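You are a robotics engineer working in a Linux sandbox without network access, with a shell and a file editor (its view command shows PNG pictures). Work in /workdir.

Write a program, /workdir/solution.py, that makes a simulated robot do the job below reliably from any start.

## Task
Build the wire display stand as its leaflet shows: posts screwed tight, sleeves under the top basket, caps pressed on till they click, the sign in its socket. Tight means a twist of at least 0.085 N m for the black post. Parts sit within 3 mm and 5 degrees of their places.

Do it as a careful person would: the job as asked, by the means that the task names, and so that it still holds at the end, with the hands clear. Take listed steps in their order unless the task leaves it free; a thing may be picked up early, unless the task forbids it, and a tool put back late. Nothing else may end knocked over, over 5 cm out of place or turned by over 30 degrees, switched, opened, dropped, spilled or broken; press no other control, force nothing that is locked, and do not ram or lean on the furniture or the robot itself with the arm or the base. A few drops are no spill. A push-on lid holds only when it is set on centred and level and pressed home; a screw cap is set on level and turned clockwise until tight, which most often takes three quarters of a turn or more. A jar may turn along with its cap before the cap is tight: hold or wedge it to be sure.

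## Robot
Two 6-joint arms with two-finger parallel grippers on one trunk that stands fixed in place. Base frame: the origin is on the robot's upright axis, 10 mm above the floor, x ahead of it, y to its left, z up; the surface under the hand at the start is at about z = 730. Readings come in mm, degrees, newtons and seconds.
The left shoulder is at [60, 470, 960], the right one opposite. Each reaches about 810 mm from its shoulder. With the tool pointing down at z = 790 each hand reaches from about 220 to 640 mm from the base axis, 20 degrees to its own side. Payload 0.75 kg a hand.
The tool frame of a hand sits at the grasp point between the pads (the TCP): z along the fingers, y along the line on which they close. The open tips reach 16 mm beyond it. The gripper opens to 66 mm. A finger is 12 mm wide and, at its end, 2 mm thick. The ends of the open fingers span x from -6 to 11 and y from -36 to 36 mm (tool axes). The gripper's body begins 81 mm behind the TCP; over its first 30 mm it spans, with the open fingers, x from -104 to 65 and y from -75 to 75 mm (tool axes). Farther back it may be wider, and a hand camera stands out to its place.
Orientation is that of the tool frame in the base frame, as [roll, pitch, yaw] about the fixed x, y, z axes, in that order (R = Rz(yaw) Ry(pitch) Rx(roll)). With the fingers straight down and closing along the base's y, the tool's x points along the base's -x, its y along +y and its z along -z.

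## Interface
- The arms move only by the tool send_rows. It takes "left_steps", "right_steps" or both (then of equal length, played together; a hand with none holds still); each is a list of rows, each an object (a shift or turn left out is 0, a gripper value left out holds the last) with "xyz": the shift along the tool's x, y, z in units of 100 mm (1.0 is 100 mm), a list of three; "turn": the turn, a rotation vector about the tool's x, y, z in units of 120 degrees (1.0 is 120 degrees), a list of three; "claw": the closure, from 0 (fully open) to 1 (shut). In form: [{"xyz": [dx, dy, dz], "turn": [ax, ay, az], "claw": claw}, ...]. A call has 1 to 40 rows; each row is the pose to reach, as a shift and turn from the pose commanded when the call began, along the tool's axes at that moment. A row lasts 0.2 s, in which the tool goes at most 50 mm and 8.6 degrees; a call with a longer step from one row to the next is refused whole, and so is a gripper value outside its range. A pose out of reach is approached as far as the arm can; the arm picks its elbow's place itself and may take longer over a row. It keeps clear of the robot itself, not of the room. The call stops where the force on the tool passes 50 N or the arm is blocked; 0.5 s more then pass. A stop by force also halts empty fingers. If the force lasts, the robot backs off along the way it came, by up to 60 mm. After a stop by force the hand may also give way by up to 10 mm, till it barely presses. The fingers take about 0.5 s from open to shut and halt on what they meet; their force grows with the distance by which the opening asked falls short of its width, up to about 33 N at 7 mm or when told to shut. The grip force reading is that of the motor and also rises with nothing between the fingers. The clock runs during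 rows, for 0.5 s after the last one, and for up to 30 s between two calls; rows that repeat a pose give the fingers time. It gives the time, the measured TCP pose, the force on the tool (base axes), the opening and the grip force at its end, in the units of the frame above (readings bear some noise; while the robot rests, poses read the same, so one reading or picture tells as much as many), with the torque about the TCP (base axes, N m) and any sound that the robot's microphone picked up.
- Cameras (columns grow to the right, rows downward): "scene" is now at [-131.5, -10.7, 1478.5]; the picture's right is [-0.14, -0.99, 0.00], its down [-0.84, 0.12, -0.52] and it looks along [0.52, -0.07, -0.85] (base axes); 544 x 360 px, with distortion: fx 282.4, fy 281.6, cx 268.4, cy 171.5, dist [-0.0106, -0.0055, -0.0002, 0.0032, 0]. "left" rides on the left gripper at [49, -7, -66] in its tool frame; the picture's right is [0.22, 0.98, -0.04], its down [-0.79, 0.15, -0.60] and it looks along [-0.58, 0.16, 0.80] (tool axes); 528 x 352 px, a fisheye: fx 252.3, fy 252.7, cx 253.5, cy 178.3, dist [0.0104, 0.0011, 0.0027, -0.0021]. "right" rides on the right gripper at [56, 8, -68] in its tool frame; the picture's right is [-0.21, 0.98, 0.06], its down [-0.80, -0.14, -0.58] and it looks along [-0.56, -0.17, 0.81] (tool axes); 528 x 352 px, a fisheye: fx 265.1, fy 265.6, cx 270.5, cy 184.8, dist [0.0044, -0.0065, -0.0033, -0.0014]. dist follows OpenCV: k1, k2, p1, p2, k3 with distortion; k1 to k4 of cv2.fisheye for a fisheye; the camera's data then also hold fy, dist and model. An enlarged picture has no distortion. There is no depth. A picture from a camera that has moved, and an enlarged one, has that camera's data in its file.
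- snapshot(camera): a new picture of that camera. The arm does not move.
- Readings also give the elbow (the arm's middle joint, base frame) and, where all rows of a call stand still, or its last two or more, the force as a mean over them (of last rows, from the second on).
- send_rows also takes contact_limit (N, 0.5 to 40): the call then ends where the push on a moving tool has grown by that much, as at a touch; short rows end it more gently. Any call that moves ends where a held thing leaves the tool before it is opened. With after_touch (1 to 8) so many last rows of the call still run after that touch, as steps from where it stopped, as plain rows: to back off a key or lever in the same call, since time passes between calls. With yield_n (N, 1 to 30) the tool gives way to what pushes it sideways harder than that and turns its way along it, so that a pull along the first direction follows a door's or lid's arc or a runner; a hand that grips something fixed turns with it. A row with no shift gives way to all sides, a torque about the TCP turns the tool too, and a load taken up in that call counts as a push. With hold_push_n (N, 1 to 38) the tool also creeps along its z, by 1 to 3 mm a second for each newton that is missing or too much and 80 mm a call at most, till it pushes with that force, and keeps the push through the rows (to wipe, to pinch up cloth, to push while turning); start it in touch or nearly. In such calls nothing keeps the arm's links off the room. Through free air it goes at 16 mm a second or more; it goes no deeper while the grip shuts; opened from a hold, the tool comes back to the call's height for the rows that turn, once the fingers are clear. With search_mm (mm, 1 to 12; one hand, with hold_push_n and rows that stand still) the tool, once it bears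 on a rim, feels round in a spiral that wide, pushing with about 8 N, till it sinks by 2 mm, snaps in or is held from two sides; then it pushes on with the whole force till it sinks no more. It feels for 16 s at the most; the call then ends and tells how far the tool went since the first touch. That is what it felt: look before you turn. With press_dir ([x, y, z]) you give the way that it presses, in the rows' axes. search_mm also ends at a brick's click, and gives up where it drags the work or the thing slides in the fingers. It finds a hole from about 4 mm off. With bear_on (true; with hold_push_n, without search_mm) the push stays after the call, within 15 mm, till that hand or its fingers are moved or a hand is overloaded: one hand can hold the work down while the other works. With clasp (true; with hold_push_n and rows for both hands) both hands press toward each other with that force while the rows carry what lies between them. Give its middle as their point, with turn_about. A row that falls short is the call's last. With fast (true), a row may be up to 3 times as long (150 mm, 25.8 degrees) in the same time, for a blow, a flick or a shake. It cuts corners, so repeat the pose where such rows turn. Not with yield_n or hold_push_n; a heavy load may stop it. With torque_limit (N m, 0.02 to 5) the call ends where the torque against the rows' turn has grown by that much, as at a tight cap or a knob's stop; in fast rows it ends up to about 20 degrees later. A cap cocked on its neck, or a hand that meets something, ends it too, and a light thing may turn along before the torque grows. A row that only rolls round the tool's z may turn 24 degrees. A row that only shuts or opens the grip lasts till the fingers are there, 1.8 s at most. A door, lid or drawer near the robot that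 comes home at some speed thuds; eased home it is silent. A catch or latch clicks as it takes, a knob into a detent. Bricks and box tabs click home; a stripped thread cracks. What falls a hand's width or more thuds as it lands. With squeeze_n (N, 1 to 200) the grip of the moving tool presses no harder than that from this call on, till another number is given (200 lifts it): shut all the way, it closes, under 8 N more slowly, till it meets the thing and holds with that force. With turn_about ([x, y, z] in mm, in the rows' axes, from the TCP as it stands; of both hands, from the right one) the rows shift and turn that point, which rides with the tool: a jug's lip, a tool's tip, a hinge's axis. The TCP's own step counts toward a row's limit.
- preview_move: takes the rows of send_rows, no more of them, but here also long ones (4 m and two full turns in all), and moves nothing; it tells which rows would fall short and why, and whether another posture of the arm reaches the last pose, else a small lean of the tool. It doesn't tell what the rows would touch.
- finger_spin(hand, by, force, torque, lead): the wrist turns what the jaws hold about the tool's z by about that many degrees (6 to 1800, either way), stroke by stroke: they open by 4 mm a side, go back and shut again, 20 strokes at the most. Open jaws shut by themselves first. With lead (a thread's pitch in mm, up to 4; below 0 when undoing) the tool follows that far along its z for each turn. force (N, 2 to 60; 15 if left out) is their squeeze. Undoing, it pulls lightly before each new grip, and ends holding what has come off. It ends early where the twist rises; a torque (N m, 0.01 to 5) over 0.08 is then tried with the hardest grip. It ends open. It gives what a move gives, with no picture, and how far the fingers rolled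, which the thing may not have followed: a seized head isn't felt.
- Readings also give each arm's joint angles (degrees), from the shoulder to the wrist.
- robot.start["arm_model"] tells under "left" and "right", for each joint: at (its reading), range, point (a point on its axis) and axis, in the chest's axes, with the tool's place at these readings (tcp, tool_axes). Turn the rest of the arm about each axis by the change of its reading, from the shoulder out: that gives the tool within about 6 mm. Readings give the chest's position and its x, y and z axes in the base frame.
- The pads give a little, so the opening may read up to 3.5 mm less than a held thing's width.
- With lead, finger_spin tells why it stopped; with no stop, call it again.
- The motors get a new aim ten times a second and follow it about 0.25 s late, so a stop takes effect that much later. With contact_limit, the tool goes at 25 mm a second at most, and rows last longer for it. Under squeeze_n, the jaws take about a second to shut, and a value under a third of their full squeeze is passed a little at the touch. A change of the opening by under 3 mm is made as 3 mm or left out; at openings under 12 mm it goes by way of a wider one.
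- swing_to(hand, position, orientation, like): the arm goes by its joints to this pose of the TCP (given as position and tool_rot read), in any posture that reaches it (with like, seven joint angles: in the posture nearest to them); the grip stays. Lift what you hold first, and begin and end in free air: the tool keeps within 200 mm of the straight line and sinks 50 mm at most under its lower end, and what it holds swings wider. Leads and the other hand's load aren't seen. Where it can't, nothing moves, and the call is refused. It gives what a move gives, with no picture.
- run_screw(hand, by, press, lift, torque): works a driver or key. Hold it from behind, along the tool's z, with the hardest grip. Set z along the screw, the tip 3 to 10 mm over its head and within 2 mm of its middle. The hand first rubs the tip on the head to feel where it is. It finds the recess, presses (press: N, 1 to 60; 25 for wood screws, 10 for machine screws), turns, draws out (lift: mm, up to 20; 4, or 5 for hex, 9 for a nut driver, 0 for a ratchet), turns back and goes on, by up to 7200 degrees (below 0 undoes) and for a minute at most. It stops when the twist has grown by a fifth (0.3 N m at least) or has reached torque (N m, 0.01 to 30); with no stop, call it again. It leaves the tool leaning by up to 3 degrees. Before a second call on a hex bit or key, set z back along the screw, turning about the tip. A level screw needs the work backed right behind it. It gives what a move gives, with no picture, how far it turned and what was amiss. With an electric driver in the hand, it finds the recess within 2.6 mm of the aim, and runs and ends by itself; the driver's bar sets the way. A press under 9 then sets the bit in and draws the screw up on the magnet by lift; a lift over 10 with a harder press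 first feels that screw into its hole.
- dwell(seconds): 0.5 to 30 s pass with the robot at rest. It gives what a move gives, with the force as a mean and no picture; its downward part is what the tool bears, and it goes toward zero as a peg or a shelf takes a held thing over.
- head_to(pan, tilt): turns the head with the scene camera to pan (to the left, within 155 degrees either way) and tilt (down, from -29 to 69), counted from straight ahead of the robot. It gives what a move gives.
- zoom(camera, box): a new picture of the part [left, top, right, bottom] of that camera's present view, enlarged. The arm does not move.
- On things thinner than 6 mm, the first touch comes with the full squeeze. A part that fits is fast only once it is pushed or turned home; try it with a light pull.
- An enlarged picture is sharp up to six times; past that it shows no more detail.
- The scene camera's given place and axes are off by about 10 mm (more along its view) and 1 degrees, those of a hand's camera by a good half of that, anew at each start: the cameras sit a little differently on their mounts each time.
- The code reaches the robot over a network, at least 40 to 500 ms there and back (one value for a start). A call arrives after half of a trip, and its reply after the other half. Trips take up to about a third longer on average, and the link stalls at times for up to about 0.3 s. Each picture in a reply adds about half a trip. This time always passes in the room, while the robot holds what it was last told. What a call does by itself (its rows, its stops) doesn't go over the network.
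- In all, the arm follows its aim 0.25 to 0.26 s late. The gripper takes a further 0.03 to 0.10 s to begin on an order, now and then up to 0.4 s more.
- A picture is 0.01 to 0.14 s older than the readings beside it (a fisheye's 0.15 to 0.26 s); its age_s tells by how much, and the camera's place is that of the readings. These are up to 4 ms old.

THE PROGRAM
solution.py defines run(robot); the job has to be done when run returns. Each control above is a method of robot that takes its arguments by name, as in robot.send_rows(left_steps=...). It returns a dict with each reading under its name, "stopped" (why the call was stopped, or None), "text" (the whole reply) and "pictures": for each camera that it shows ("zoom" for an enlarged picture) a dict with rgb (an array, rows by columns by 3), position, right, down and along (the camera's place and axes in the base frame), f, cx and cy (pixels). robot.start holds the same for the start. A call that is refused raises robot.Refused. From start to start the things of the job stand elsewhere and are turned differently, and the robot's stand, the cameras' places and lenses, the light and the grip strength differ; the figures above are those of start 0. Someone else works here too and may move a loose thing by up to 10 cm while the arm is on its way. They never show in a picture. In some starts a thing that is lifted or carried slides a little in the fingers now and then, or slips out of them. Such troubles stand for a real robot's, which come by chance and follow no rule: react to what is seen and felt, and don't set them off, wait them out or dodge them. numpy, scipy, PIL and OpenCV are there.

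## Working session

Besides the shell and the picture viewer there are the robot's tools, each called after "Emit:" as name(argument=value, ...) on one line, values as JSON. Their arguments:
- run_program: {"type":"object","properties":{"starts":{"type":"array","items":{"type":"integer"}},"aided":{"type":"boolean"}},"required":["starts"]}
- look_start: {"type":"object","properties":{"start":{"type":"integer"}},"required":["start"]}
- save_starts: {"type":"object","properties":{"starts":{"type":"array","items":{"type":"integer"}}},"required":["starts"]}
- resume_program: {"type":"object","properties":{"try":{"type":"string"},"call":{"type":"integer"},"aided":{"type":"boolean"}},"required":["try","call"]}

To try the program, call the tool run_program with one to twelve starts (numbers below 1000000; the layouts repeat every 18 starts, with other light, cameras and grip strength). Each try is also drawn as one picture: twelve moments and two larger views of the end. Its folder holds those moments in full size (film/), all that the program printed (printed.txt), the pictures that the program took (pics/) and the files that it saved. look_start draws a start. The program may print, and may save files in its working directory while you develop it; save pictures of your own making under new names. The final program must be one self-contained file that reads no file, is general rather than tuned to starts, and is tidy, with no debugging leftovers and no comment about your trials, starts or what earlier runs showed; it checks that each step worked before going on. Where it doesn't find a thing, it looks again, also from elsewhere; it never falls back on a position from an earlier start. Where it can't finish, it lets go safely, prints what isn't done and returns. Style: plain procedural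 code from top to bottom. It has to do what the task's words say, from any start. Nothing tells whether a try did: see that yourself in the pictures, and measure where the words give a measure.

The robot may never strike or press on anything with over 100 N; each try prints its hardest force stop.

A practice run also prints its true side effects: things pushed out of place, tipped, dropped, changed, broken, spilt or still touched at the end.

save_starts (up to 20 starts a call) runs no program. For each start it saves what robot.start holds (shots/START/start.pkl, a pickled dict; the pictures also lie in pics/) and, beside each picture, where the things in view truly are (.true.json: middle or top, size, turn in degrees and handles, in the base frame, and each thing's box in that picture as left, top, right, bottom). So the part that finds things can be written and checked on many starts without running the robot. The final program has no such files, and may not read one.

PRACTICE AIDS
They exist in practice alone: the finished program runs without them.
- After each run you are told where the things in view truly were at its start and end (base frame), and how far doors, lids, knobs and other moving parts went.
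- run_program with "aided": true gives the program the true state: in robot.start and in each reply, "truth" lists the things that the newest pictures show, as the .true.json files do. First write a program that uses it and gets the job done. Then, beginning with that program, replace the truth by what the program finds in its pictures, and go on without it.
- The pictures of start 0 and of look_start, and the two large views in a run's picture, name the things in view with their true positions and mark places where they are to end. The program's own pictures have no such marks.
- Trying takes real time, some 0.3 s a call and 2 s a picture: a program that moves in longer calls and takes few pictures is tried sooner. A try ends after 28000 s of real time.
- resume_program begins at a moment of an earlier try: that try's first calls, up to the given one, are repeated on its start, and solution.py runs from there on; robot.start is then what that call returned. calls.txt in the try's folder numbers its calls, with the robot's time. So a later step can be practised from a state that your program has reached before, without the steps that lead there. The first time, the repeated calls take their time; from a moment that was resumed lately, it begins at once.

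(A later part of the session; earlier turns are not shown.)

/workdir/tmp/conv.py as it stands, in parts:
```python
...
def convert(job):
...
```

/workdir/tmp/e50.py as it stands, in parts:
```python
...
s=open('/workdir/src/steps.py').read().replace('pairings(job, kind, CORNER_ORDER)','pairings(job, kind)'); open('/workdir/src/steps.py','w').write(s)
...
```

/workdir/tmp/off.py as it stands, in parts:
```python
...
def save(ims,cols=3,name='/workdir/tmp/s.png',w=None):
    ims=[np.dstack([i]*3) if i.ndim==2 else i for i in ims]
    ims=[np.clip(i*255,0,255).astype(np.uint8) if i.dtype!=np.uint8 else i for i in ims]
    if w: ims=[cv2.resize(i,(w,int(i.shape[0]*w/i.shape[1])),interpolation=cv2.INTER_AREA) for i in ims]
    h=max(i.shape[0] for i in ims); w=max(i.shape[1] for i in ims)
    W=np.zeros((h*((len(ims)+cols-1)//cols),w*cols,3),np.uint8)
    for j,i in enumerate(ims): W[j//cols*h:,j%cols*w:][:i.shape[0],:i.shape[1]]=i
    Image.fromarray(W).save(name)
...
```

Emit:
run_program(starts=[210,211,212,213,214,215,216,217,218,219,220,221])

```text
start 210: the program ran to its end; ended at 1895 s after 1450 calls; force stops 0; side effects: none; picture: runs/061_start210/film.png
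truly, at the start (base frame, mm): stand base middle [595.0, 123.0, 762.0], turned -111.0 degrees; top basket middle [408.0, 116.0, 742.0], turned -96.0 degrees; price sign middle [523.0, -126.0, 770.0], turned -104.0 degrees; tapered sleeve middle [309.0, 175.0, 743.0], turned -68.0 degrees; tapered sleeve middle [631.0, -108.0, 743.0], turned -79.0 degrees; tapered sleeve middle [334.0, -190.0, 743.0], turned 31.0 degrees; tapered sleeve middle [594.0, -81.0, 743.0], turned 68.0 degrees; black post middle [457.0, 288.0, 805.0], turned 30.0 degrees; post cap middle [473.0, -135.0, 742.0], turned -139.0 degrees; black post middle [507.0, 302.0, 805.0], turned 58.0 degrees; post cap middle [322.0, -24.0, 739.0], turned 15.0 degrees; black post middle [556.0, 316.0, 805.0], turned -82.0 degrees; post cap middle [392.0, -194.0, 739.0], turned 113.0 degrees; black post middle [605.0, 330.0, 805.0], turned 124.0 degrees; post cap middle [426.0, -55.0, 742.0], turned -15.0 degrees; cork parts board middle [449.0, -108.0, 739.0], turned -104.0 degrees
truly, at the end (base frame, mm): stand base middle [386.0, 91.0, 762.0], turned -114.0 degrees; top basket middle [386.0, 92.0, 890.0], turned -114.0 degrees; price sign middle [445.0, 67.0, 920.0], turned -114.0 degrees; tapered sleeve middle [395.0, -24.0, 888.0], turned -73.0 degrees; black post middle [395.0, -25.0, 855.0], turned 26.0 degrees; post cap middle [395.0, -25.0, 923.0], turned -64.0 degrees; black post middle [377.0, 208.0, 855.0], turned 74.0 degrees; post cap middle [377.0, 208.0, 923.0], turned -29.0 degrees; black post middle [293.0, 21.0, 855.0], turned -115.0 degrees; black post middle [479.0, 162.0, 855.0], turned 140.0 degrees; post cap middle [479.0, 162.0, 923.0], turned -29.0 degrees; desk lamp middle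 [466.0, -412.0, 1119.0], turned -138.0 degrees; desk lamp switch middle [479.0, -497.0, 913.0], slid to -0.0 (shut 0.0, open 2.0); post holder middle [531.0, 309.0, 746.0], turned -74.0 degrees; red tray middle [375.0, 565.0, 737.0], turned -78.0 degrees; cork parts board middle [451.0, -108.0, 739.0], turned -104.0 degrees
truly, parts that move: ink pad lid turns from 0 (shut) to 175 (open) degrees: -0 at the start, -0 to -0 on the way, -0 at the end; desk lamp switch slides from 0 (shut) to 2 (open) mm: -0 at the start, -0 to -0 on the way, -0 at the end
The stand is built.

start 211: the program ran to its end; ended at 2202 s after 1397 calls; force stops 0; side effects: none; picture: runs/061_start211/film.png
truly, at the start (base frame, mm): stand base middle [614.0, 131.0, 767.0], turned -88.0 degrees; top basket middle [449.0, 120.0, 746.0], turned -89.0 degrees; price sign middle [547.0, -102.0, 775.0], turned -94.0 degrees; tapered sleeve middle [658.0, -117.0, 747.0], turned 61.0 degrees; tapered sleeve middle [375.0, -113.0, 751.0], turned -173.0 degrees; tapered sleeve middle [319.0, -113.0, 747.0], turned 162.0 degrees; tapered sleeve middle [331.0, -196.0, 747.0], turned 105.0 degrees; black post middle [439.0, 399.0, 811.0], turned -174.0 degrees; post cap middle [502.0, -200.0, 742.0], turned 46.0 degrees; black post middle [484.0, 371.0, 811.0], turned 84.0 degrees; post cap middle [381.0, -170.0, 742.0], turned 165.0 degrees; black post middle [528.0, 342.0, 811.0], turned -141.0 degrees; post cap middle [440.0, -58.0, 746.0], turned 138.0 degrees; black post middle [573.0, 313.0, 811.0], turned 51.0 degrees; post cap middle [444.0, -124.0, 746.0], turned 173.0 degrees; post holder middle [506.0, 356.0, 750.0], turned -123.0 degrees
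truly, at the end (base frame, mm): stand base middle [410.0, 198.0, 767.0], turned -95.0 degrees; top basket middle [409.0, 198.0, 900.0], turned -95.0 degrees; price sign middle [476.0, 193.0, 931.0], turned -95.0 degrees; tapered sleeve middle [477.0, 299.0, 898.0], turned -168.0 degrees; tapered sleeve middle [458.0, 87.0, 898.0], turned -104.0 degrees; black post middle [458.0, 87.0, 863.0], turned -80.0 degrees; post cap middle [458.0, 87.0, 934.0], turned 151.0 degrees; black post middle [343.0, 97.0, 863.0], turned 162.0 degrees; post cap middle [343.0, 97.0, 934.0], turned -100.0 degrees; black post middle [477.0, 299.0, 863.0], turned -40.0 degrees; post cap middle [361.0, 309.0, 934.0], turned 133.0 degrees; black post middle [361.0, 309.0, 863.0], turned 172.0 degrees; post cap middle [477.0, 299.0, 934.0], turned 73.0 degrees; desk lamp middle [507.0, -429.0, 1122.0], turned -136.0 degrees; post holder middle [506.0, 356.0, 750.0], turned -123.0 degrees; ink pad lid middle [434.0, -651.0, 908.0], turned to -0.0 degrees (shut 0.0, open 175.0)
truly, parts that move: desk lamp switch slides from 0 (shut) to 2 (open) mm: -0 at the start, -0 to -0 on the way, -0 at the end; ink pad lid turns from 0 (shut) to 175 (open) degrees: -0 at the start, -0 to -0 on the way, -0 at the end
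The stand is built.

start 212: the program ran to its end; ended at 2107 s after 1561 calls; force stops 0; side effects: none; picture: runs/061_start212/film.png
truly, at the start (base frame, mm): stand base middle [620.0, 67.0, 776.0], turned -92.0 degrees; top basket middle [452.0, 80.0, 755.0], turned -96.0 degrees; price sign middle [584.0, -141.0, 785.0], turned -83.0 degrees; tapered sleeve middle [345.0, -96.0, 756.0], turned -46.0 degrees; tapered sleeve middle [689.0, -186.0, 756.0], turned -19.0 degrees; tapered sleeve middle [613.0, -213.0, 756.0], turned 18.0 degrees; tapered sleeve middle [536.0, -252.0, 756.0], turned 31.0 degrees; black post middle [484.0, 317.0, 821.0], turned 78.0 degrees; post cap middle [355.0, -244.0, 751.0], turned -41.0 degrees; black post middle [537.0, 306.0, 821.0], turned 78.0 degrees; post cap middle [409.0, -175.0, 755.0], turned -123.0 degrees; black post middle [590.0, 294.0, 821.0], turned 78.0 degrees; post cap middle [622.0, -258.0, 751.0], turned 45.0 degrees; black post middle [644.0, 283.0, 821.0], turned 78.0 degrees; post cap middle [681.0, -116.0, 751.0], turned 80.0 degrees; desk lamp middle [524.0, -414.0, 1131.0], turned -108.0 degrees
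truly, at the end (base frame, mm): stand base middle [419.0, 30.0, 776.0], turned -99.0 degrees; top basket middle [419.0, 30.0, 913.0], turned -99.0 degrees; price sign middle [485.0, 19.0, 944.0], turned -99.0 degrees; black post middle [343.0, -68.0, 875.0], turned -155.0 degrees; black post middle [495.0, 128.0, 875.0], turned -136.0 degrees; post cap middle [460.0, -87.0, 947.0], turned -89.0 degrees; black post middle [378.0, 147.0, 875.0], turned -136.0 degrees; black post middle [460.0, -87.0, 875.0], turned -175.0 degrees; desk lamp middle [524.0, -414.0, 1131.0], turned -108.0 degrees; desk lamp switch middle [578.0, -480.0, 925.0], slid to -0.0 (shut 0.0, open 2.0); post holder middle [564.0, 300.0, 759.0], turned -102.0 degrees; red tray middle [461.0, 561.0, 749.0], turned -117.0 degrees; cork parts board middle [503.0, -152.0, 752.0], turned -83.0 degrees; ink pad lid middle [499.0, -719.0, 917.0], turned to -0.0 degrees (shut 0.0, open 175.0); ink pad middle [499.0, -719.0, 909.0], turned 130.0 degrees
truly, parts that move: desk lamp switch slides from 0 (shut) to 2 (open) mm: -0 at the start, -0 to -0 on the way, -0 at the end; ink pad lid turns from 0 (shut) to 175 (open) degrees: -0 at the start, -0 to -0 on the way, -0 at the end
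The stand is built.

start 213: the program ran to its end; ended at 2462 s after 1472 calls; force stops 0; side effects: none; picture: runs/061_start213/film.png
truly, at the start (base frame, mm): stand base middle [601.0, 73.0, 782.0], turned -87.0 degrees; top basket middle [414.0, 76.0, 760.0], turned -96.0 degrees; price sign middle [552.0, -131.0, 790.0], turned -91.0 degrees; tapered sleeve middle [348.0, -222.0, 761.0], turned 110.0 degrees; tapered sleeve middle [628.0, -136.0, 761.0], turned -91.0 degrees; tapered sleeve middle [477.0, -80.0, 765.0], turned 117.0 degrees; tapered sleeve middle [594.0, -230.0, 761.0], turned 25.0 degrees; black post middle [438.0, 334.0, 827.0], turned -82.0 degrees; post cap middle [338.0, -128.0, 757.0], turned -159.0 degrees; black post middle [485.0, 307.0, 827.0], turned 164.0 degrees; post cap middle [392.0, -172.0, 760.0], turned 57.0 degrees; black post middle [533.0, 279.0, 827.0], turned 63.0 degrees; post cap middle [391.0, -248.0, 757.0], turned -150.0 degrees; black post middle [580.0, 252.0, 827.0], turned 105.0 degrees; post cap middle [447.0, -227.0, 757.0], turned 41.0 degrees; desk lamp middle [544.0, -386.0, 1136.0], turned -131.0 degrees
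truly, at the end (base frame, mm): stand base middle [412.0, 74.0, 782.0], turned -115.0 degrees; top basket middle [412.0, 75.0, 918.0], turned -115.0 degrees; price sign middle [472.0, 46.0, 949.0], turned -116.0 degrees; tapered sleeve middle [419.0, -50.0, 916.0], turned 65.0 degrees; black post middle [419.0, -50.0, 880.0], turned 175.0 degrees; black post middle [512.0, 147.0, 880.0], turned 87.0 degrees; post cap middle [419.0, -50.0, 953.0], turned 80.0 degrees; black post middle [405.0, 198.0, 880.0], turned -78.0 degrees; post cap middle [512.0, 147.0, 953.0], turned -113.0 degrees; black post middle [311.0, 1.0, 880.0], turned 11.0 degrees; desk lamp middle [544.0, -386.0, 1136.0], turned -131.0 degrees; desk lamp switch middle [567.0, -468.0, 930.0], slid to -0.0 (shut 0.0, open 2.0); red tray middle [333.0, 498.0, 755.0], turned -59.0 degrees; post holder middle [509.0, 293.0, 764.0], turned -120.0 degrees; cork parts board middle [472.0, -130.0, 757.0], turned -91.0 degrees; price block middle [310.0, 675.0, 761.0], turned -65.0 degrees
truly, parts that move: desk lamp switch slides from 0 (shut) to 2 (open) mm: -0 at the start, -0 to -0 on the way, -0 at the end
Setback: the left arm was stopped on its way.
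The stand is built.

start 214: the program ran to its end; ended at 2054 s after 1411 calls; force stops 0; side effects: none; picture: runs/061_start214/film.png
truly, at the start (base frame, mm): stand base middle [618.0, -111.0, 774.0], turned -110.0 degrees; top basket middle [450.0, -95.0, 754.0], turned -103.0 degrees; price sign middle [529.0, -288.0, 781.0], turned -90.0 degrees; tapered sleeve middle [337.0, -140.0, 755.0], turned 176.0 degrees; tapered sleeve middle [643.0, -355.0, 755.0], turned -76.0 degrees; tapered sleeve middle [605.0, -325.0, 755.0], turned -111.0 degrees; tapered sleeve middle [440.0, -371.0, 755.0], turned 42.0 degrees; black post middle [453.0, 198.0, 816.0], turned -25.0 degrees; post cap middle [479.0, -382.0, 750.0], turned -57.0 degrees; black post middle [503.0, 194.0, 816.0], turned -84.0 degrees; post cap middle [615.0, -264.0, 750.0], turned -34.0 degrees; black post middle [554.0, 190.0, 816.0], turned 34.0 degrees; black post middle [605.0, 186.0, 816.0], turned 1.0 degrees; post cap middle [326.0, -264.0, 750.0], turned 157.0 degrees; cork parts board middle [454.0, -288.0, 751.0], turned -90.0 degrees; desk lamp middle [495.0, -540.0, 1130.0], turned -137.0 degrees
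truly, at the end (base frame, mm): stand base middle [402.0, 1.0, 774.0], turned -99.0 degrees; top basket middle [401.0, 1.0, 901.0], turned -99.0 degrees; price sign middle [464.0, -8.0, 931.0], turned -99.0 degrees; tapered sleeve middle [472.0, 93.0, 899.0], turned -42.0 degrees; tapered sleeve middle [440.0, -108.0, 899.0], turned -40.0 degrees; black post middle [330.0, -91.0, 866.0], turned 127.0 degrees; post cap middle [473.0, 93.0, 934.0], turned 60.0 degrees; black post middle [473.0, 93.0, 866.0], turned 97.0 degrees; post cap middle [363.0, 111.0, 934.0], turned -63.0 degrees; black post middle [363.0, 111.0, 866.0], turned -141.0 degrees; post cap middle [440.0, -108.0, 934.0], turned -98.0 degrees; black post middle [440.0, -108.0, 866.0], turned 143.0 degrees; post cap middle [330.0, -91.0, 934.0], turned 170.0 degrees; red tray middle [375.0, 398.0, 748.0], turned -69.0 degrees; cork parts board middle [455.0, -288.0, 751.0], turned -90.0 degrees; desk lamp middle [495.0, -540.0, 1130.0], turned -137.0 degrees
truly, parts that move: desk lamp switch slides from 0 (shut) to 2 (open) mm: -0 at the start, -0 to -0 on the way, -0 at the end
The stand is built.

start 215: the program ran to its end; ended at 2038 s after 1275 calls; force stops 0; side effects: none; picture: runs/061_start215/film.png
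truly, at the start (base frame, mm): stand base middle [577.0, 52.0, 778.0], turned -85.0 degrees; top basket middle [389.0, 58.0, 757.0], turned 88.0 degrees; price sign middle [544.0, -185.0, 786.0], turned -95.0 degrees; tapered sleeve middle [496.0, -172.0, 762.0], turned -156.0 degrees; tapered sleeve middle [564.0, -273.0, 758.0], turned -171.0 degrees; tapered sleeve middle [452.0, -213.0, 762.0], turned -113.0 degrees; tapered sleeve middle [403.0, -284.0, 758.0], turned 66.0 degrees; black post middle [387.0, 260.0, 822.0], turned -100.0 degrees; post cap middle [368.0, -255.0, 753.0], turned -62.0 degrees; black post middle [440.0, 260.0, 822.0], turned 34.0 degrees; post cap middle [327.0, -207.0, 753.0], turned -125.0 degrees; black post middle [493.0, 260.0, 822.0], turned 153.0 degrees; post cap middle [331.0, -279.0, 753.0], turned -173.0 degrees; black post middle [547.0, 259.0, 822.0], turned -134.0 degrees; post cap middle [630.0, -141.0, 753.0], turned -172.0 degrees; post holder middle [467.0, 260.0, 761.0], turned -90.0 degrees
truly, at the end (base frame, mm): stand base middle [393.0, 25.0, 778.0], turned -95.0 degrees; top basket middle [392.0, 25.0, 911.0], turned -95.0 degrees; price sign middle [457.0, 20.0, 942.0], turned -95.0 degrees; tapered sleeve middle [441.0, -86.0, 909.0], turned -92.0 degrees; black post middle [325.0, -76.0, 875.0], turned -10.0 degrees; black post middle [344.0, 137.0, 875.0], turned 143.0 degrees; black post middle [460.0, 126.0, 875.0], turned -106.0 degrees; post cap middle [460.0, 126.0, 945.0], turned -59.0 degrees; black post middle [441.0, -86.0, 875.0], turned -39.0 degrees; post cap middle [441.0, -86.0, 945.0], turned 167.0 degrees; desk lamp middle [497.0, -496.0, 1134.0], turned -58.0 degrees; post holder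 middle [467.0, 260.0, 761.0], turned -90.0 degrees; red tray middle [394.0, 471.0, 751.0], turned -111.0 degrees; desk lamp switch middle [583.0, -498.0, 928.0], slid to -0.0 (shut 0.0, open 2.0); cork parts board middle [467.0, -178.0, 754.0], turned -95.0 degrees; price block middle [417.0, 571.0, 767.0], turned -29.0 degrees
truly, parts that move: desk lamp switch slides from 0 (shut) to 2 (open) mm: -0 at the start, -0 to -0 on the way, -0 at the end
The stand is built.

start 216: the program ran to its end; ended at 2220 s after 1583 calls; force stops 0; side effects: none; picture: runs/061_start216/film.png
truly, at the start (base frame, mm): stand base middle [617.0, 105.0, 762.0], turned -95.0 degrees; top basket middle [435.0, 87.0, 742.0], turned -96.0 degrees; price sign middle [579.0, -163.0, 771.0], turned -92.0 degrees; tapered sleeve middle [393.0, -238.0, 743.0], turned 59.0 degrees; tapered sleeve middle [489.0, -248.0, 743.0], turned 120.0 degrees; tapered sleeve middle [657.0, -83.0, 743.0], turned -72.0 degrees; tapered sleeve middle [645.0, -197.0, 743.0], turned -69.0 degrees; black post middle [475.0, 332.0, 806.0], turned 163.0 degrees; post cap middle [369.0, -109.0, 738.0], turned 70.0 degrees; black post middle [525.0, 315.0, 806.0], turned -45.0 degrees; post cap middle [382.0, -177.0, 738.0], turned 98.0 degrees; black post middle [575.0, 298.0, 806.0], turned -35.0 degrees; post cap middle [317.0, 27.0, 738.0], turned 90.0 degrees; black post middle [625.0, 280.0, 806.0], turned -4.0 degrees; post cap middle [490.0, -79.0, 738.0], turned 46.0 degrees; post holder middle [550.0, 306.0, 746.0], turned -109.0 degrees
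truly, at the end (base frame, mm): stand base middle [402.0, 29.0, 762.0], turned -93.0 degrees; top basket middle [403.0, 29.0, 895.0], turned -93.0 degrees; price sign middle [469.0, 25.0, 925.0], turned -94.0 degrees; tapered sleeve middle [454.0, -80.0, 893.0], turned -165.0 degrees; tapered sleeve middle [339.0, -73.0, 893.0], turned -168.0 degrees; black post middle [339.0, -74.0, 858.0], turned -146.0 degrees; black post middle [351.0, 138.0, 858.0], turned 1.0 degrees; post cap middle [339.0, -74.0, 929.0], turned 90.0 degrees; black post middle [466.0, 131.0, 858.0], turned 31.0 degrees; post cap middle [454.0, -80.0, 929.0], turned 76.0 degrees; black post middle [454.0, -80.0, 858.0], turned 42.0 degrees; desk lamp middle [553.0, -450.0, 1118.0], turned -54.0 degrees; red tray middle [394.0, 521.0, 737.0], turned -120.0 degrees; post holder middle [550.0, 306.0, 746.0], turned -109.0 degrees; desk lamp switch middle [639.0, -445.0, 912.0], slid to -0.0 (shut 0.0, open 2.0); cork parts board middle [499.0, -161.0, 739.0], turned -92.0 degrees
truly, parts that move: desk lamp switch slides from 0 (shut) to 2 (open) mm: -0 at the start, -0 to -0 on the way, -0 at the end
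The stand is built.

start 217: the program ran to its end; ended at 2393 s after 1618 calls; force stops 0; side effects: none; picture: runs/061_start217/film.png
truly, at the start (base frame, mm): stand base middle [626.0, 73.0, 767.0], turned -102.0 degrees; top basket middle [462.0, 99.0, 746.0], turned -101.0 degrees; price sign middle [552.0, -181.0, 776.0], turned -109.0 degrees; tapered sleeve middle [440.0, -232.0, 747.0], turned 57.0 degrees; tapered sleeve middle [702.0, -142.0, 747.0], turned -108.0 degrees; tapered sleeve middle [621.0, -171.0, 747.0], turned -23.0 degrees; tapered sleeve middle [358.0, -43.0, 747.0], turned -133.0 degrees; black post middle [454.0, 291.0, 811.0], turned -5.0 degrees; post cap middle [512.0, -205.0, 746.0], turned -127.0 degrees; black post middle [505.0, 308.0, 811.0], turned 137.0 degrees; post cap middle [517.0, -164.0, 746.0], turned -52.0 degrees; black post middle [555.0, 325.0, 811.0], turned -111.0 degrees; post cap middle [347.0, -238.0, 743.0], turned 103.0 degrees; black post middle [606.0, 342.0, 811.0], turned 62.0 degrees; post cap middle [361.0, -202.0, 743.0], turned 51.0 degrees; post holder middle [530.0, 316.0, 750.0], turned -71.0 degrees
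truly, at the end (base frame, mm): stand base middle [429.0, 59.0, 767.0], turned -108.0 degrees; top basket middle [428.0, 60.0, 901.0], turned -108.0 degrees; price sign middle [490.0, 40.0, 932.0], turned 71.0 degrees; tapered sleeve middle [450.0, -60.0, 899.0], turned -25.0 degrees; black post middle [518.0, 142.0, 864.0], turned -36.0 degrees; post cap middle [407.0, 179.0, 935.0], turned -39.0 degrees; black post middle [340.0, -24.0, 864.0], turned 66.0 degrees; post cap middle [451.0, -61.0, 935.0], turned 10.0 degrees; black post middle [407.0, 179.0, 864.0], turned -143.0 degrees; post cap middle [518.0, 142.0, 935.0], turned 74.0 degrees; black post middle [451.0, -61.0, 864.0], turned -3.0 degrees; post cap middle [340.0, -24.0, 935.0], turned -33.0 degrees; post holder middle [530.0, 316.0, 750.0], turned -71.0 degrees; red tray middle [422.0, 506.0, 740.0], turned -77.0 degrees; desk lamp middle [590.0, -442.0, 1123.0], turned -106.0 degrees; cork parts board middle [477.0, -154.0, 744.0], turned -110.0 degrees
Setback: the cap is not where it was.
The stand is built.

start 218: the program ran to its end; ended at 2356 s after 1494 calls; force stops 0; side effects: none; picture: runs/061_start218/film.png
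truly, at the start (base frame, mm): stand base middle [644.0, 149.0, 769.0], turned -80.0 degrees; top basket middle [458.0, 157.0, 748.0], turned -90.0 degrees; price sign middle [548.0, -42.0, 777.0], turned -78.0 degrees; tapered sleeve middle [324.0, 61.0, 749.0], turned 34.0 degrees; tapered sleeve middle [314.0, -127.0, 749.0], turned -161.0 degrees; tapered sleeve middle [422.0, -174.0, 749.0], turned -42.0 degrees; tapered sleeve middle [530.0, -142.0, 749.0], turned 17.0 degrees; black post middle [511.0, 418.0, 814.0], turned 32.0 degrees; post cap middle [341.0, -87.0, 744.0], turned 177.0 degrees; black post middle [562.0, 401.0, 814.0], turned -151.0 degrees; post cap middle [619.0, -55.0, 744.0], turned -50.0 degrees; black post middle [614.0, 384.0, 814.0], turned -13.0 degrees; post cap middle [356.0, -166.0, 744.0], turned -5.0 degrees; black post middle [666.0, 368.0, 814.0], turned 30.0 degrees; post cap middle [665.0, -146.0, 744.0], turned -178.0 degrees; cork parts board middle [469.0, -59.0, 745.0], turned -78.0 degrees
truly, at the end (base frame, mm): stand base middle [410.0, 200.0, 769.0], turned -95.0 degrees; top basket middle [410.0, 199.0, 905.0], turned -95.0 degrees; price sign middle [476.0, 193.0, 937.0], turned -95.0 degrees; tapered sleeve middle [479.0, 303.0, 903.0], turned 85.0 degrees; tapered sleeve middle [360.0, 313.0, 903.0], turned -137.0 degrees; tapered sleeve middle [459.0, 86.0, 903.0], turned 94.0 degrees; tapered sleeve middle [341.0, 97.0, 903.0], turned 100.0 degrees; black post middle [479.0, 303.0, 867.0], turned -84.0 degrees; post cap middle [361.0, 314.0, 940.0], turned -58.0 degrees; black post middle [341.0, 97.0, 867.0], turned 87.0 degrees; post cap middle [479.0, 303.0, 940.0], turned -146.0 degrees; black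 post middle [361.0, 314.0, 867.0], turned -119.0 degrees; post cap middle [341.0, 97.0, 940.0], turned 155.0 degrees; black post middle [459.0, 87.0, 867.0], turned -88.0 degrees; post cap middle [459.0, 87.0, 940.0], turned -109.0 degrees; desk lamp middle [535.0, -419.0, 1124.0], turned -123.0 degrees
truly, parts that move: desk lamp switch slides from 0 (shut) to 2 (open) mm: -0 at the start, -0 to -0 on the way, -0 at the end
Setback: the sleeve is not where it was.
The stand is built.

start 219: the program ran to its end; ended at 1907 s after 1426 calls; force stops 0; side effects: none; picture: runs/061_start219/film.png
truly, at the start (base frame, mm): stand base middle [589.0, 101.0, 770.0], turned 78.0 degrees; top basket middle [398.0, 102.0, 749.0], turned -86.0 degrees; price sign middle [513.0, -143.0, 778.0], turned -97.0 degrees; tapered sleeve middle [617.0, -114.0, 750.0], turned -45.0 degrees; tapered sleeve middle [306.0, -103.0, 750.0], turned -62.0 degrees; tapered sleeve middle [392.0, -217.0, 750.0], turned -174.0 degrees; tapered sleeve middle [590.0, -203.0, 750.0], turned 126.0 degrees; black post middle [405.0, 336.0, 813.0], turned -8.0 degrees; post cap middle [443.0, -166.0, 749.0], turned 122.0 degrees; black post middle [453.0, 356.0, 813.0], turned 26.0 degrees; post cap middle [546.0, -64.0, 745.0], turned 93.0 degrees; black post middle [502.0, 376.0, 813.0], turned -40.0 degrees; post cap middle [417.0, -131.0, 749.0], turned 4.0 degrees; black post middle [550.0, 396.0, 813.0], turned -144.0 degrees; post cap middle [318.0, -195.0, 745.0], turned -94.0 degrees; cork parts board middle [436.0, -134.0, 746.0], turned -97.0 degrees
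truly, at the end (base frame, mm): stand base middle [372.0, 61.0, 770.0], turned 78.0 degrees; top basket middle [371.0, 62.0, 900.0], turned -102.0 degrees; price sign middle [435.0, 48.0, 930.0], turned -102.0 degrees; tapered sleeve middle [405.0, -53.0, 898.0], turned -41.0 degrees; black post middle [405.0, -53.0, 864.0], turned 143.0 degrees; post cap middle [405.0, -53.0, 933.0], turned -159.0 degrees; black post middle [294.0, -28.0, 864.0], turned 168.0 degrees; black post middle [339.0, 175.0, 864.0], turned 132.0 degrees; post cap middle [450.0, 151.0, 933.0], turned 40.0 degrees; black post middle [450.0, 151.0, 864.0], turned 13.0 degrees; desk lamp middle [484.0, -443.0, 1126.0], turned -148.0 degrees; desk lamp switch middle [483.0, -529.0, 920.0], slid to -0.0 (shut 0.0, open 2.0); post holder middle [477.0, 366.0, 753.0], turned -67.0 degrees; red tray middle [419.0, 521.0, 743.0], turned -50.0 degrees; cork parts board middle [438.0, -134.0, 746.0], turned -97.0 degrees; hold tag middle [302.0, -759.0, 898.0], turned -89.0 degrees
truly, parts that move: desk lamp switch slides from 0 (shut) to 2 (open) mm: -0 at the start, -0 to -0 on the way, -0 at the end
Setback: the left hand does not get hold of the basket (1.7 mm).
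Setback: the left hand was stopped.
The stand is built.

start 220: the program ran to its end; ended at 2053 s after 1378 calls; force stops 0; side effects: none; picture: runs/061_start220/film.png
truly, at the start (base frame, mm): stand base middle [592.0, 39.0, 763.0], turned -95.0 degrees; top basket middle [394.0, 22.0, 743.0], turned -87.0 degrees; price sign middle [527.0, -217.0, 771.0], turned -92.0 degrees; tapered sleeve middle [389.0, -295.0, 744.0], turned -63.0 degrees; tapered sleeve middle [663.0, -217.0, 744.0], turned -164.0 degrees; tapered sleeve middle [324.0, -246.0, 744.0], turned -85.0 degrees; tapered sleeve middle [466.0, -303.0, 744.0], turned 105.0 degrees; black post middle [438.0, 242.0, 807.0], turned -179.0 degrees; post cap middle [320.0, -297.0, 739.0], turned 75.0 degrees; black post middle [481.0, 273.0, 807.0], turned -145.0 degrees; post cap middle [315.0, -170.0, 739.0], turned -172.0 degrees; black post middle [523.0, 304.0, 807.0], turned -42.0 degrees; post cap middle [623.0, -137.0, 739.0], turned 118.0 degrees; black post middle [566.0, 335.0, 807.0], turned -60.0 degrees; post cap middle [643.0, -278.0, 739.0], turned -109.0 degrees; cork parts board middle [450.0, -213.0, 740.0], turned -92.0 degrees
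truly, at the end (base frame, mm): stand base middle [386.0, 27.0, 763.0], turned -88.0 degrees; top basket middle [385.0, 27.0, 894.0], turned -88.0 degrees; price sign middle [450.0, 29.0, 925.0], turned -88.0 degrees; tapered sleeve middle [447.0, -76.0, 893.0], turned -106.0 degrees; black post middle [448.0, -76.0, 858.0], turned -37.0 degrees; post cap middle [439.0, 134.0, 928.0], turned -121.0 degrees; black post middle [333.0, -81.0, 858.0], turned -8.0 degrees; post cap middle [448.0, -76.0, 928.0], turned -141.0 degrees; black post middle [439.0, 134.0, 858.0], turned 94.0 degrees; black post middle [324.0, 129.0, 858.0], turned 90.0 degrees; red tray middle [370.0, 419.0, 737.0], turned -93.0 degrees; desk lamp middle [525.0, -512.0, 1119.0], turned -72.0 degrees; post holder middle [502.0, 289.0, 746.0], turned -54.0 degrees; cork parts board middle [449.0, -213.0, 740.0], turned -93.0 degrees; folded orange t-shirt middle [534.0, 535.0, 760.0]; price block middle [389.0, 617.0, 751.0], turned -134.0 degrees
truly, parts that move: desk lamp switch slides from 0 (shut) to 2 (open) mm: -0 at the start, -0 to -0 on the way, -0 at the end
The stand is built.

start 221: the program ran to its end; ended at 2122 s after 1476 calls; force stops 0; side effects: none; picture: runs/061_start221/film.png
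truly, at the start (base frame, mm): stand base middle [605.0, -51.0, 775.0], turned -80.0 degrees; top basket middle [426.0, -1.0, 754.0], turned -77.0 degrees; price sign middle [542.0, -268.0, 783.0], turned -100.0 degrees; tapered sleeve middle [462.0, -346.0, 755.0], turned 83.0 degrees; tapered sleeve middle [684.0, -296.0, 755.0], turned 65.0 degrees; tapered sleeve middle [488.0, -147.0, 755.0], turned -148.0 degrees; tapered sleeve middle [325.0, -326.0, 755.0], turned 180.0 degrees; black post middle [514.0, 192.0, 818.0], turned -165.0 degrees; post cap middle [568.0, -334.0, 750.0], turned -104.0 degrees; black post middle [567.0, 190.0, 818.0], turned -83.0 degrees; post cap middle [396.0, -345.0, 750.0], turned 24.0 degrees; black post middle [620.0, 188.0, 818.0], turned -84.0 degrees; post cap middle [425.0, -157.0, 750.0], turned -3.0 degrees; black post middle [673.0, 185.0, 818.0], turned 165.0 degrees; post cap middle [617.0, -278.0, 750.0], turned 30.0 degrees; price block middle [410.0, 586.0, 763.0], turned -45.0 degrees
truly, at the end (base frame, mm): stand base middle [398.0, -1.0, 775.0], turned -98.0 degrees; top basket middle [398.0, -1.0, 907.0], turned -98.0 degrees; price sign middle [462.0, -10.0, 937.0], turned -98.0 degrees; tapered sleeve middle [326.0, -97.0, 905.0], turned -164.0 degrees; tapered sleeve middle [441.0, -114.0, 905.0], turned 109.0 degrees; black post middle [470.0, 95.0, 870.0], turned 150.0 degrees; post cap middle [327.0, -98.0, 940.0], turned 167.0 degrees; black post middle [356.0, 111.0, 870.0], turned -125.0 degrees; post cap middle [356.0, 111.0, 940.0], turned 176.0 degrees; black post middle [327.0, -98.0, 870.0], turned -160.0 degrees; post cap middle [470.0, 95.0, 940.0], turned 7.0 degrees; black post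 middle [441.0, -114.0, 870.0], turned 95.0 degrees; post cap middle [441.0, -114.0, 940.0], turned 21.0 degrees; red tray middle [438.0, 415.0, 748.0], turned -96.0 degrees; cork parts board middle [467.0, -254.0, 751.0], turned -100.0 degrees; desk lamp middle [521.0, -507.0, 1130.0], turned -128.0 degrees
truly, parts that move: desk lamp switch slides from 0 (shut) to 2 (open) mm: -0 at the start, -0 to -0 on the way, -0 at the end
Setback: the base is stuck.
The stand is built.
```

```bash
cd /workdir && ls runs/061_start210 runs/061_start210/film && python -c "
from PIL import Image
print(Image.open('runs/061_start210/film.png').size)"; cat runs/061_start219/printed.txt; cp -r src src_061; cp solution.py solution_061.py
```

```text
runs/061_start210:
calls.txt
film
film.png
pics
printed.txt
solution.py

runs/061_start210/film:
00_0s.png
01_53s.png
02_100s.png
03_179s.png
04_279s.png
05_434s.png
06_633s.png
07_789s.png
08_980s.png
09_1279s.png
10_1573s.png
11_1895s.png
(1280, 1000)
Setback: the left hand does not get hold of the basket (1.7 mm).
Setback: the left hand was stopped.
The stand is built.
```

View /workdir/runs/061_start217/film.png

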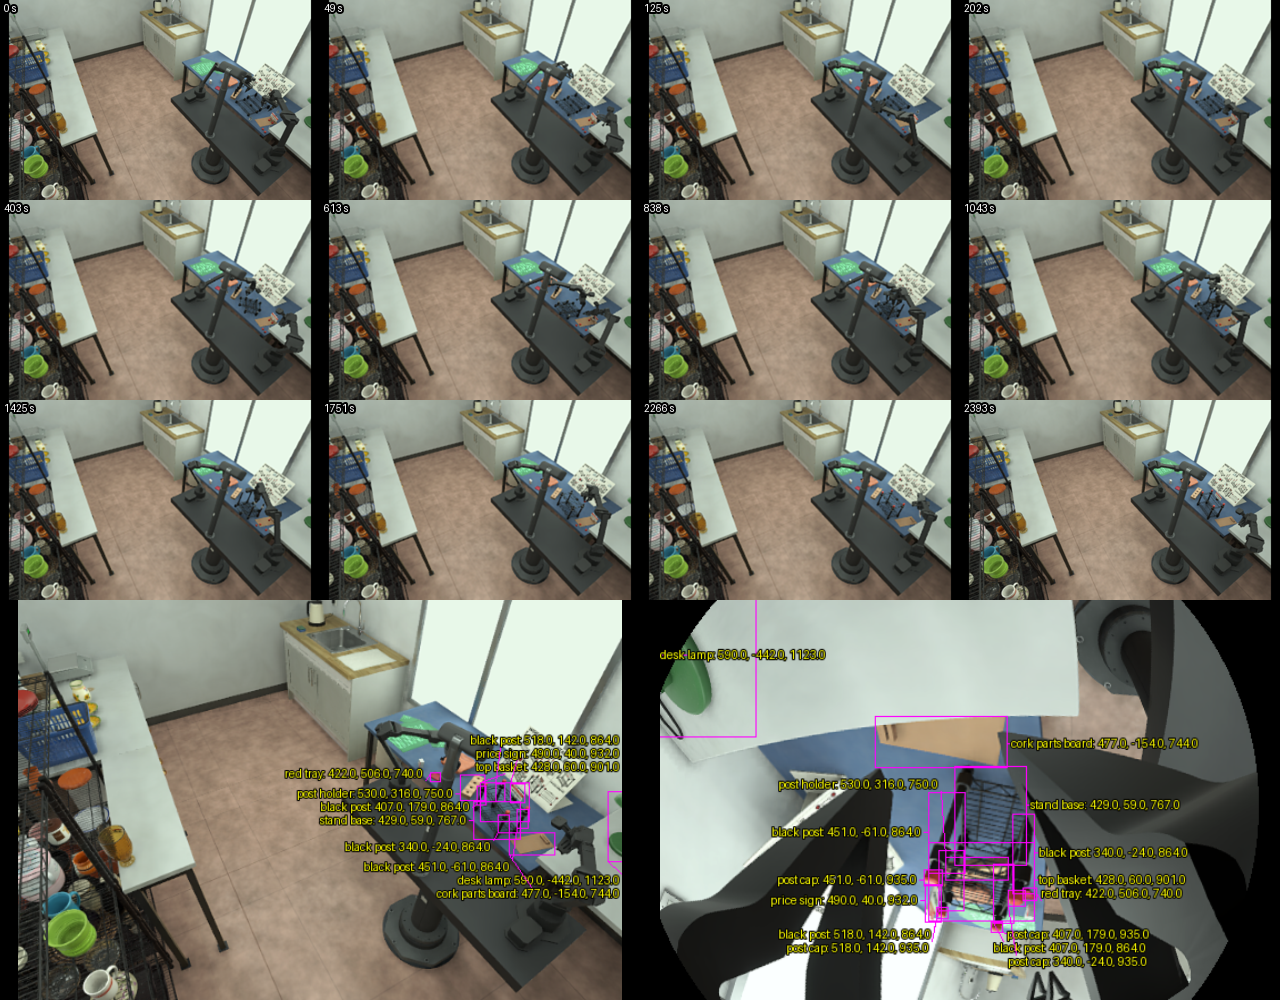

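```bash
cd /workdir && for s in 210 217 219; do ls runs/061_start$s/pics | grep png | tail -8 | tr '\n' ' '; echo; done; tail -12 runs/061_start217/calls.txt | cut -c1-150; grep -n "^def " solution.py | tail -60
```

```text
977_zoom.png 978_zoom.png 981_zoom.png 982_zoom.png 992_zoom.png 993_zoom.png 998_zoom.png 999_zoom.png 
959_zoom.png 966_zoom.png 974_zoom.png 975_zoom.png 978_zoom.png 979_zoom.png 991_zoom.png 992_zoom.png 
970_zoom.png 971_zoom.png 979_zoom.png 980_zoom.png 985_zoom.png 986_zoom.png 996_zoom.png 999_zoom.png 
1606 2374.5 s send_rows
1607 2377.4 s send_rows
1608 2378.6 s dwell
1609 2378.8 s zoom
1610 2379.2 s zoom
1611 2381.6 s swing_to
1612 2382.8 s dwell
1613 2386.6 s send_rows
1614 2387.9 s swing_to
1615 2389.6 s swing_to
1616 2391.4 s swing_to
1617 2392.6 s dwell
2006:def locate(job, hand, part):
2014:def around(frame, *half):
2023:def is_gripping(job, hand, kind):
2027:def check_grip(job, hand):
2033:def slide_to(job, hand, tool, step=5.0):
2038:def leaned(hand, tool, degrees):
2044:def pose_above(job, hand, tool, least):
2055:def come_above(job, hand, tool, least):
2059:def rise(job, hand, least):
2069:def is_screened(job, hand, thing, tool):
2076:def close_in(job, hand, thing, tool, lift, up=UP):
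2102:def grip(job, hand, thing, goal):
2119:def take_hold(job, hand, thing, tool):
2131:def take(job, hand, thing, tool):
2144:def let_go(job, hand, state):
2152:def pass_on(job, giver):
2180:def leaving_costs(job, hand, frames, lift, prisms, askew=np.eye(4)):
2187:def stance_for(job, hand, frames, lift, prisms, slack=0):
2199:def put(job, hand, spots):
2225:def empty_hands(job):
2238:def drag_by(job, thing, way):
2273:def watch(job, hand, thing, target, drop):
2297:def insert(job, hand, corner=0):
2364:def seat_error(job, thing):
2370:def sits_right(job, thing, proud=0.0):
2376:def nearer_hand(job, thing):
2383:def is_on_seat(job, thing, proud=0.0):
2395:def roll(job, hand, degrees, step, **options):
2401:def steady(job, hand, post):
2428:def screw_in(job, post):
2477:def press_home(job, cap):
2519:def overhang(job, sign):
2524:def set_upright(job, sign):
2556:def find_shelf(job, shelf, reach):
2588:def resting_poses(job, part):
2607:def identify(job, part):
2627:def search_table(job):
2655:def draw_back(job):
2675:def recover(job):
2698:def check_parts(job):
2707:def make_room(job):
2723:def relay(job, thing, plan):
2730:def park_basket(job):
2745:def shift_board(job, way):
2758:def move_parts(job, reserved, is_in_way):
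2766:def base_lane(job):
2774:def taking_cost(job, part, later=False):
2779:def is_covered(job, part):
2788:def uncover_parts(job):
2809:def drag_base(job):
2835:def slide_base(job):
2848:def lay_out_parts(job):
2859:def slide_sign(job, sign):
2868:def fetch(job, kind, corner):
2893:def loaded_hand(job):
2897:def fit_part(job, kind, corner=0):
2936:def new_job(robot):
2957:def succeeds(job, action, *details):
2967:def carry_out(job, steps):
2981:def run(robot):
```

```bash
cd /workdir && cat > tmp/last.py <<'E'
import sys,os,re
from PIL import Image, ImageDraw
runs=sys.argv[2:]
k=int(sys.argv[1])
W,H=400,270
cols=4
ims=[]
for r in runs:
    d=f'runs/{r}/pics'
    fs=sorted([f for f in os.listdir(d) if f.endswith('_zoom.png')],key=lambda f:int(f.split('_')[0]))
    im=Image.open(f'{d}/{fs[-k]}').convert('RGB'); im.thumbnail((W,H))
    ImageDraw.Draw(im).text((3,3),r+' '+fs[-k],fill=(255,255,0))
    ims.append(im)
rows=(len(ims)+cols-1)//cols
S=Image.new('RGB',(W*cols,H*rows))
for i,im in enumerate(ims): S.paste(im,((i%cols)*W,(i//cols)*H))
S.save('tmp/s.png')
E
python tmp/last.py 1 $(ls runs | grep ^061_); sed -n 2364,2553p solution.py
```

```text
def seat_error(job, thing):
    """How far a part stands beside and above its seat, and how far it leans."""
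    frame = inverse(seat(job, thing["kind"], thing["corner"])) @ thing["pose"]
    return np.array([length(frame[:2, 3]), frame[2, 3], tilt_of(frame)])


def sits_right(job, thing, proud=0.0):
    """Whether a part is seen on its seat, with some more play for one that is not yet home."""
    beside, above, lean = seat_error(job, thing)
    return beside < 3.0 + proud / 3 and -4.0 < above < 3.0 + proud and lean < 4.0 + proud


def nearer_hand(job, thing):
    """The empty hand whose shoulder is nearer to a thing; the other one is drawn back."""
    hand = min(HANDS, key=lambda hand: (bool(job[hand]["load"]), length(thing["pose"][:3, 3] - SHOULDER[hand])))
    park(job, OTHER[hand])
    return hand


def is_on_seat(job, thing, proud=0.0):
    """Whether a part sits right; where the last look says no, closer ones from other sides decide."""
    cameras, seen = [], False
    while not sits_right(job, thing, proud) and len(cameras) < 3:
        unsettle(thing, 1.0, 2.0)
        unsettle(job["base"], (0.2, 0.2, 0.7), (2, 2, 1))
        seen |= inspect(job, nearer_hand(job, thing), [thing, job["base"]], cameras)
    if cameras and not seen:
        raise Trouble("the %s is not to be seen on its seat" % thing["kind"])
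    return sits_right(job, thing, proud)


def roll(job, hand, degrees, step, **options):
    """Turn the hand about its fingers, clockwise as it looks. Tells whether it went all the way."""
    turns = np.linspace(0, SIDE[hand] * degrees, 1 + int(np.ceil(abs(degrees) / step + 1e-9)))[1:]
    return play(job, hand, job[hand]["aim"] + np.outer(turns, np.eye(6)[5]), **options)


def steady(job, hand, post):
    """Set a hand's fingers loosely round another corner, so that the stand cannot turn with the post. Tells whether it got there."""
    top = apply(post["pose"], UP * POST_LENGTH * job["scale"])
    forearm = arm_balls(OTHER[hand], true_joints(job, OTHER[hand]), np.zeros((0, 4)))
    swept = [prism(top, 0, (0, 0), radius, top[2] + bottom, top[2] + 220) for radius, bottom in ((100, 25), (140, 55))]
    swept += [prism(ball, 0, (0, 0), 60, ball[2] - 120, ball[2] + 60) for ball in forearm]
    posts, choices = in_state(things_of(job, "post"), "fitted"), []
    for thing in [job["base"]] + posts:
        kind = thing["kind"]
        tools = thing["pose"] @ twins_of(kind)[:, None] @ inverse(holds_of(job, kind)[0])
        spots = apply(tools, pads_of(kind))[..., :2]
        askew = np.sum(tools[..., :2, 1] * unit(spots - top[:2]), axis=-1)
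        costs = hold_costs(job, hand, kind, thing["pose"], obstacles(job, [thing]) + swept) + 20 * askew ** 2
        costs[np.abs(askew) > 0.6] = np.inf
        for part in [post] + posts * (kind == "base"):
            costs[length(spots - part["pose"][:2, 3]) < 30] = np.inf
        choices.append((costs.min(), tools.reshape(-1, 4, 4)[np.argmin(costs + variety(job, costs.shape))]))
    cost, tool = min(choices, key=lambda choice: choice[0])
    if cost > 30 or job["attempt"] > 2:
        return False
    set_grip(job, hand, OPENING["base"])
    unsettle(job["base"], (0.5, 0.5, 1.0), (3, 3, 1.5))
    close_in(job, hand, job["base"], tool, LIFT["base"])
    set_grip(job, hand, LOOSE_HOLD)
    return True


def screw_in(job, post):
    """Turn a post down its stud, stroke by stroke, till it takes well over the twist that is asked."""
    base, pads = job["base"], UP * PAD_DEPTH["post"]
    across = np.array([SHOULDER[hand][1] * pose_gap(post["pose"], base["pose"])[1] < 0 for hand in HANDS])
    costs = upright_costs(job, base["pose"])[:, post["corner"]] + 1.5 * across
    hand = HANDS[costs.argmin()] if costs.min() < np.inf else nearer_hand(job, post)

    def grasp():
        return upright_over(hand, seat(job, "post", post["corner"]) @ shift(UP * (GRASP_HEIGHT["post"] * job["scale"] + 2))) @ shift(-pads)

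    park(job, OTHER[hand])
    set_grip(job, hand, 30.0)
    come_above(job, hand, grasp(), 30.0)
    steadied, down = steady(job, OTHER[hand], post), False
    enough, tugs = (0.17, 5) if steadied else (0.125, 3)
    unsettle(base, (0.2, 0.2, 0.7), (2, 2, 1))
    for stroke in range(12):
        unsettle(base, (0.1, 0.1, 1.0), (1.5, 1.5, 0.7), post["pose"])
        if not look(job, [hand], [base], outer_points(job, base))[0] and not stroke:
            raise Trouble("the stand is not where it was")
        if not stroke:
            settle(job, hand, shift(27 * UP) @ grasp(), pads, 2.5, 5.0)
            slide_to(job, hand, grasp(), 4.0)
        roll(job, hand, (-25 if down else -138) - SIDE[hand] * job[hand]["q"][5], 22.0)
        gap = settle(job, hand, pose(true_tool(job, hand)[:3, :3], grasp()[:3, 3]), within=1.0, height=2.0)
        if length(gap) > 6 or not 0.7 < set_grip(job, hand, 0.0) / THICKNESS["post"] / job["scale"] < 1.15:
            raise Trouble("the post is not between the fingers")
        play(job, hand, [command_for(job, hand, true_joints(job, hand), 0.8 * SHOULDER_DOWN)])
        free = roll(job, hand, 50, 2.5, torque_limit=PROOF_TWIST) if down else roll(job, hand, 270, 6.9, torque_limit=0.08)
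        twists = [job[hand]["torque"][2]]
        while not free and len(twists) <= tugs and min(twists[-2:]) < enough:
            roll(job, hand, 2.5, 1.0)
            twists.append(job[hand]["torque"][2])
        set_grip(job, hand, 28.0)
        if not free and (down or min(twists[-2:]) >= enough):
            break
        down = not free
    else:
        raise Trouble("the post does not get tight")
    if steadied:
        set_grip(job, OTHER[hand], OPENING["base"])
        rise(job, OTHER[hand], LIFT["base"])
    rise(job, hand, 30.0)
    unsettle(base, (0.1, 0.1, 2.5), (1.5, 1.5, 0.5), post["pose"])
    post.update(pose=seat(job, "post", post["corner"]) @ shift(UP), doubt=doubt_of(0.5, (1.5, 1.5, 2.0)))
    roll(job, hand, -SIDE[hand] * job[hand]["q"][5] + 0.1, 22.0)
    look(job, [hand], [post, base], around(post["pose"] @ shift(45 * UP), 30, 30, 100))


def press_home(job, cap):
    """Press a cap with the shut fingertips, harder and harder, till it clicks."""
    hand, base = nearer_hand(job, cap), job["base"]
    leans = np.arange(0.0, 25, 4)
    stances = leaned(hand, upright_over(hand, shift(cap["pose"][:3, 3] + 40 * UP)), leans)
    lean = leans[np.argmin(np.nan_to_num(posture_cost(joints_for(hand, stances)), nan=99.0) + (leans / 14) ** 2)]
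    tips = np.array([min(2.5 + lean / 2, 6.0), 0.0, 16.0])

    def tool_at(gap):
        upright = pose(base["pose"][:3, :3], apply(cap["pose"], UP * (CAP_TOP * job["scale"] + gap)))
        return leaned(hand, upright_over(hand, upright), lean) @ shift(-tips)

    set_grip(job, hand, OPENING["cap"])
    come_above(job, hand, tool_at(0), 14.0)
    unsettle(base, (0.1, 0.1, 0.5), (1.5, 1.5, 1.0))
    unsettle(cap, 0.5, 1.2)
    if not look(job, [hand], [cap, base], around(cap["pose"], 35, 35, 35))[0]:
        raise Trouble("the cap is not on its post")
    set_grip(job, hand, 0.0)
    slide_to(job, hand, tool_at(4), 3.0)
    settle(job, hand, tool_at(3), tips, 1.0)
    glide(job, hand, tool_at(-1), 1.5, tips, learn=False)
    touch, q = job[hand]["aim"], true_joints(job, hand)
    for force in (10, 16, 22, 28, 34, 40, 46, 52):
        job[hand]["push"] = force
        done = play(job, hand, np.linspace(job[hand]["aim"], command_for(job, hand, q, SHOULDER_DOWN), 4)[1:])
        clicked = "snap" in job["heard"] or "click" in job["heard"]
        if clicked or not done:
            break
    job[hand]["push"] = 0.0
    play(job, hand, np.linspace(job[hand]["aim"], touch, 6)[1:])
    rise(job, hand, 25.0)
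    set_grip(job, hand, OPENING["cap"])
    cap.update(pose=seat(job, "cap", cap["corner"]) @ shift(UP), doubt=doubt_of(1.0, (1.5, 1.5, 3.0)))
    if not look(job, [hand], [cap, base], around(cap["pose"], 35, 35, 35))[0]:
        raise Trouble("the cap is not on its post")
    if not clicked and job["attempt"] < 3:
        raise Trouble("the cap does not click")
    if not clicked:
        job["unsure"].append("a cap was pressed as hard as the arm can, but no click was heard")


def overhang(job, sign):
    """How far the sign's top edge stands off its place, across the socket."""
    return abs(apply(inverse(seat(job, "sign")) @ sign["pose"], UP * SIGN_TOP * job["scale"])[1])


def set_upright(job, sign):
    """Tip a sign that leans in its socket's play back between the fingers."""
    def see():
        sign["doubt"] = SIGN_PLAY
        unsettle(job["basket"], (0.1, 0.1, 0.5), (1.5, 1.5, 0.5))
        if not look(job, eyes, [sign, job["basket"]], around(sign["pose"] @ shift(30 * UP), 60, 10, 45))[1]:
            raise Trouble("the stand is not where it was")

    costs = np.array([hold_costs(job, hand, "sign", seat(job, "sign"), obstacles(job, [sign])) for hand in HANDS])
    if costs.min() == np.inf:
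        raise Trouble("no hand can reach the sign")
    side, twin, hold = np.unravel_index(costs.argmin(), costs.shape)
    hand, grasp = HANDS[side], twins_of("sign")[twin] @ inverse(holds_of(job, "sign")[0][hold])
    park(job, OTHER[hand])
    set_grip(job, hand, 36.0)
    come_above(job, hand, seat(job, "sign") @ grasp, LIFT["sign"])
    eyes = [hand] + [OTHER[hand]] * watch(job, OTHER[hand], sign, apply(sign["pose"], 30 * UP), LIFT["sign"] + 30)
    see()
    for opening in (5.0, 0.0, 5.0, 0.0):
        slide_to(job, hand, seat(job, "sign") @ grasp, 4.0)
        settle(job, hand, seat(job, "sign") @ grasp, pads_of("sign"), 0.5, 3.0, lever=LEVER["sign"])
        set_grip(job, hand, opening)
        set_grip(job, hand, 36.0)
        rise(job, hand, LIFT["sign"])
        see()
        if overhang(job, sign) < MOST_OVERHANG:
            return
    raise Trouble("the sign leans in its socket")
```

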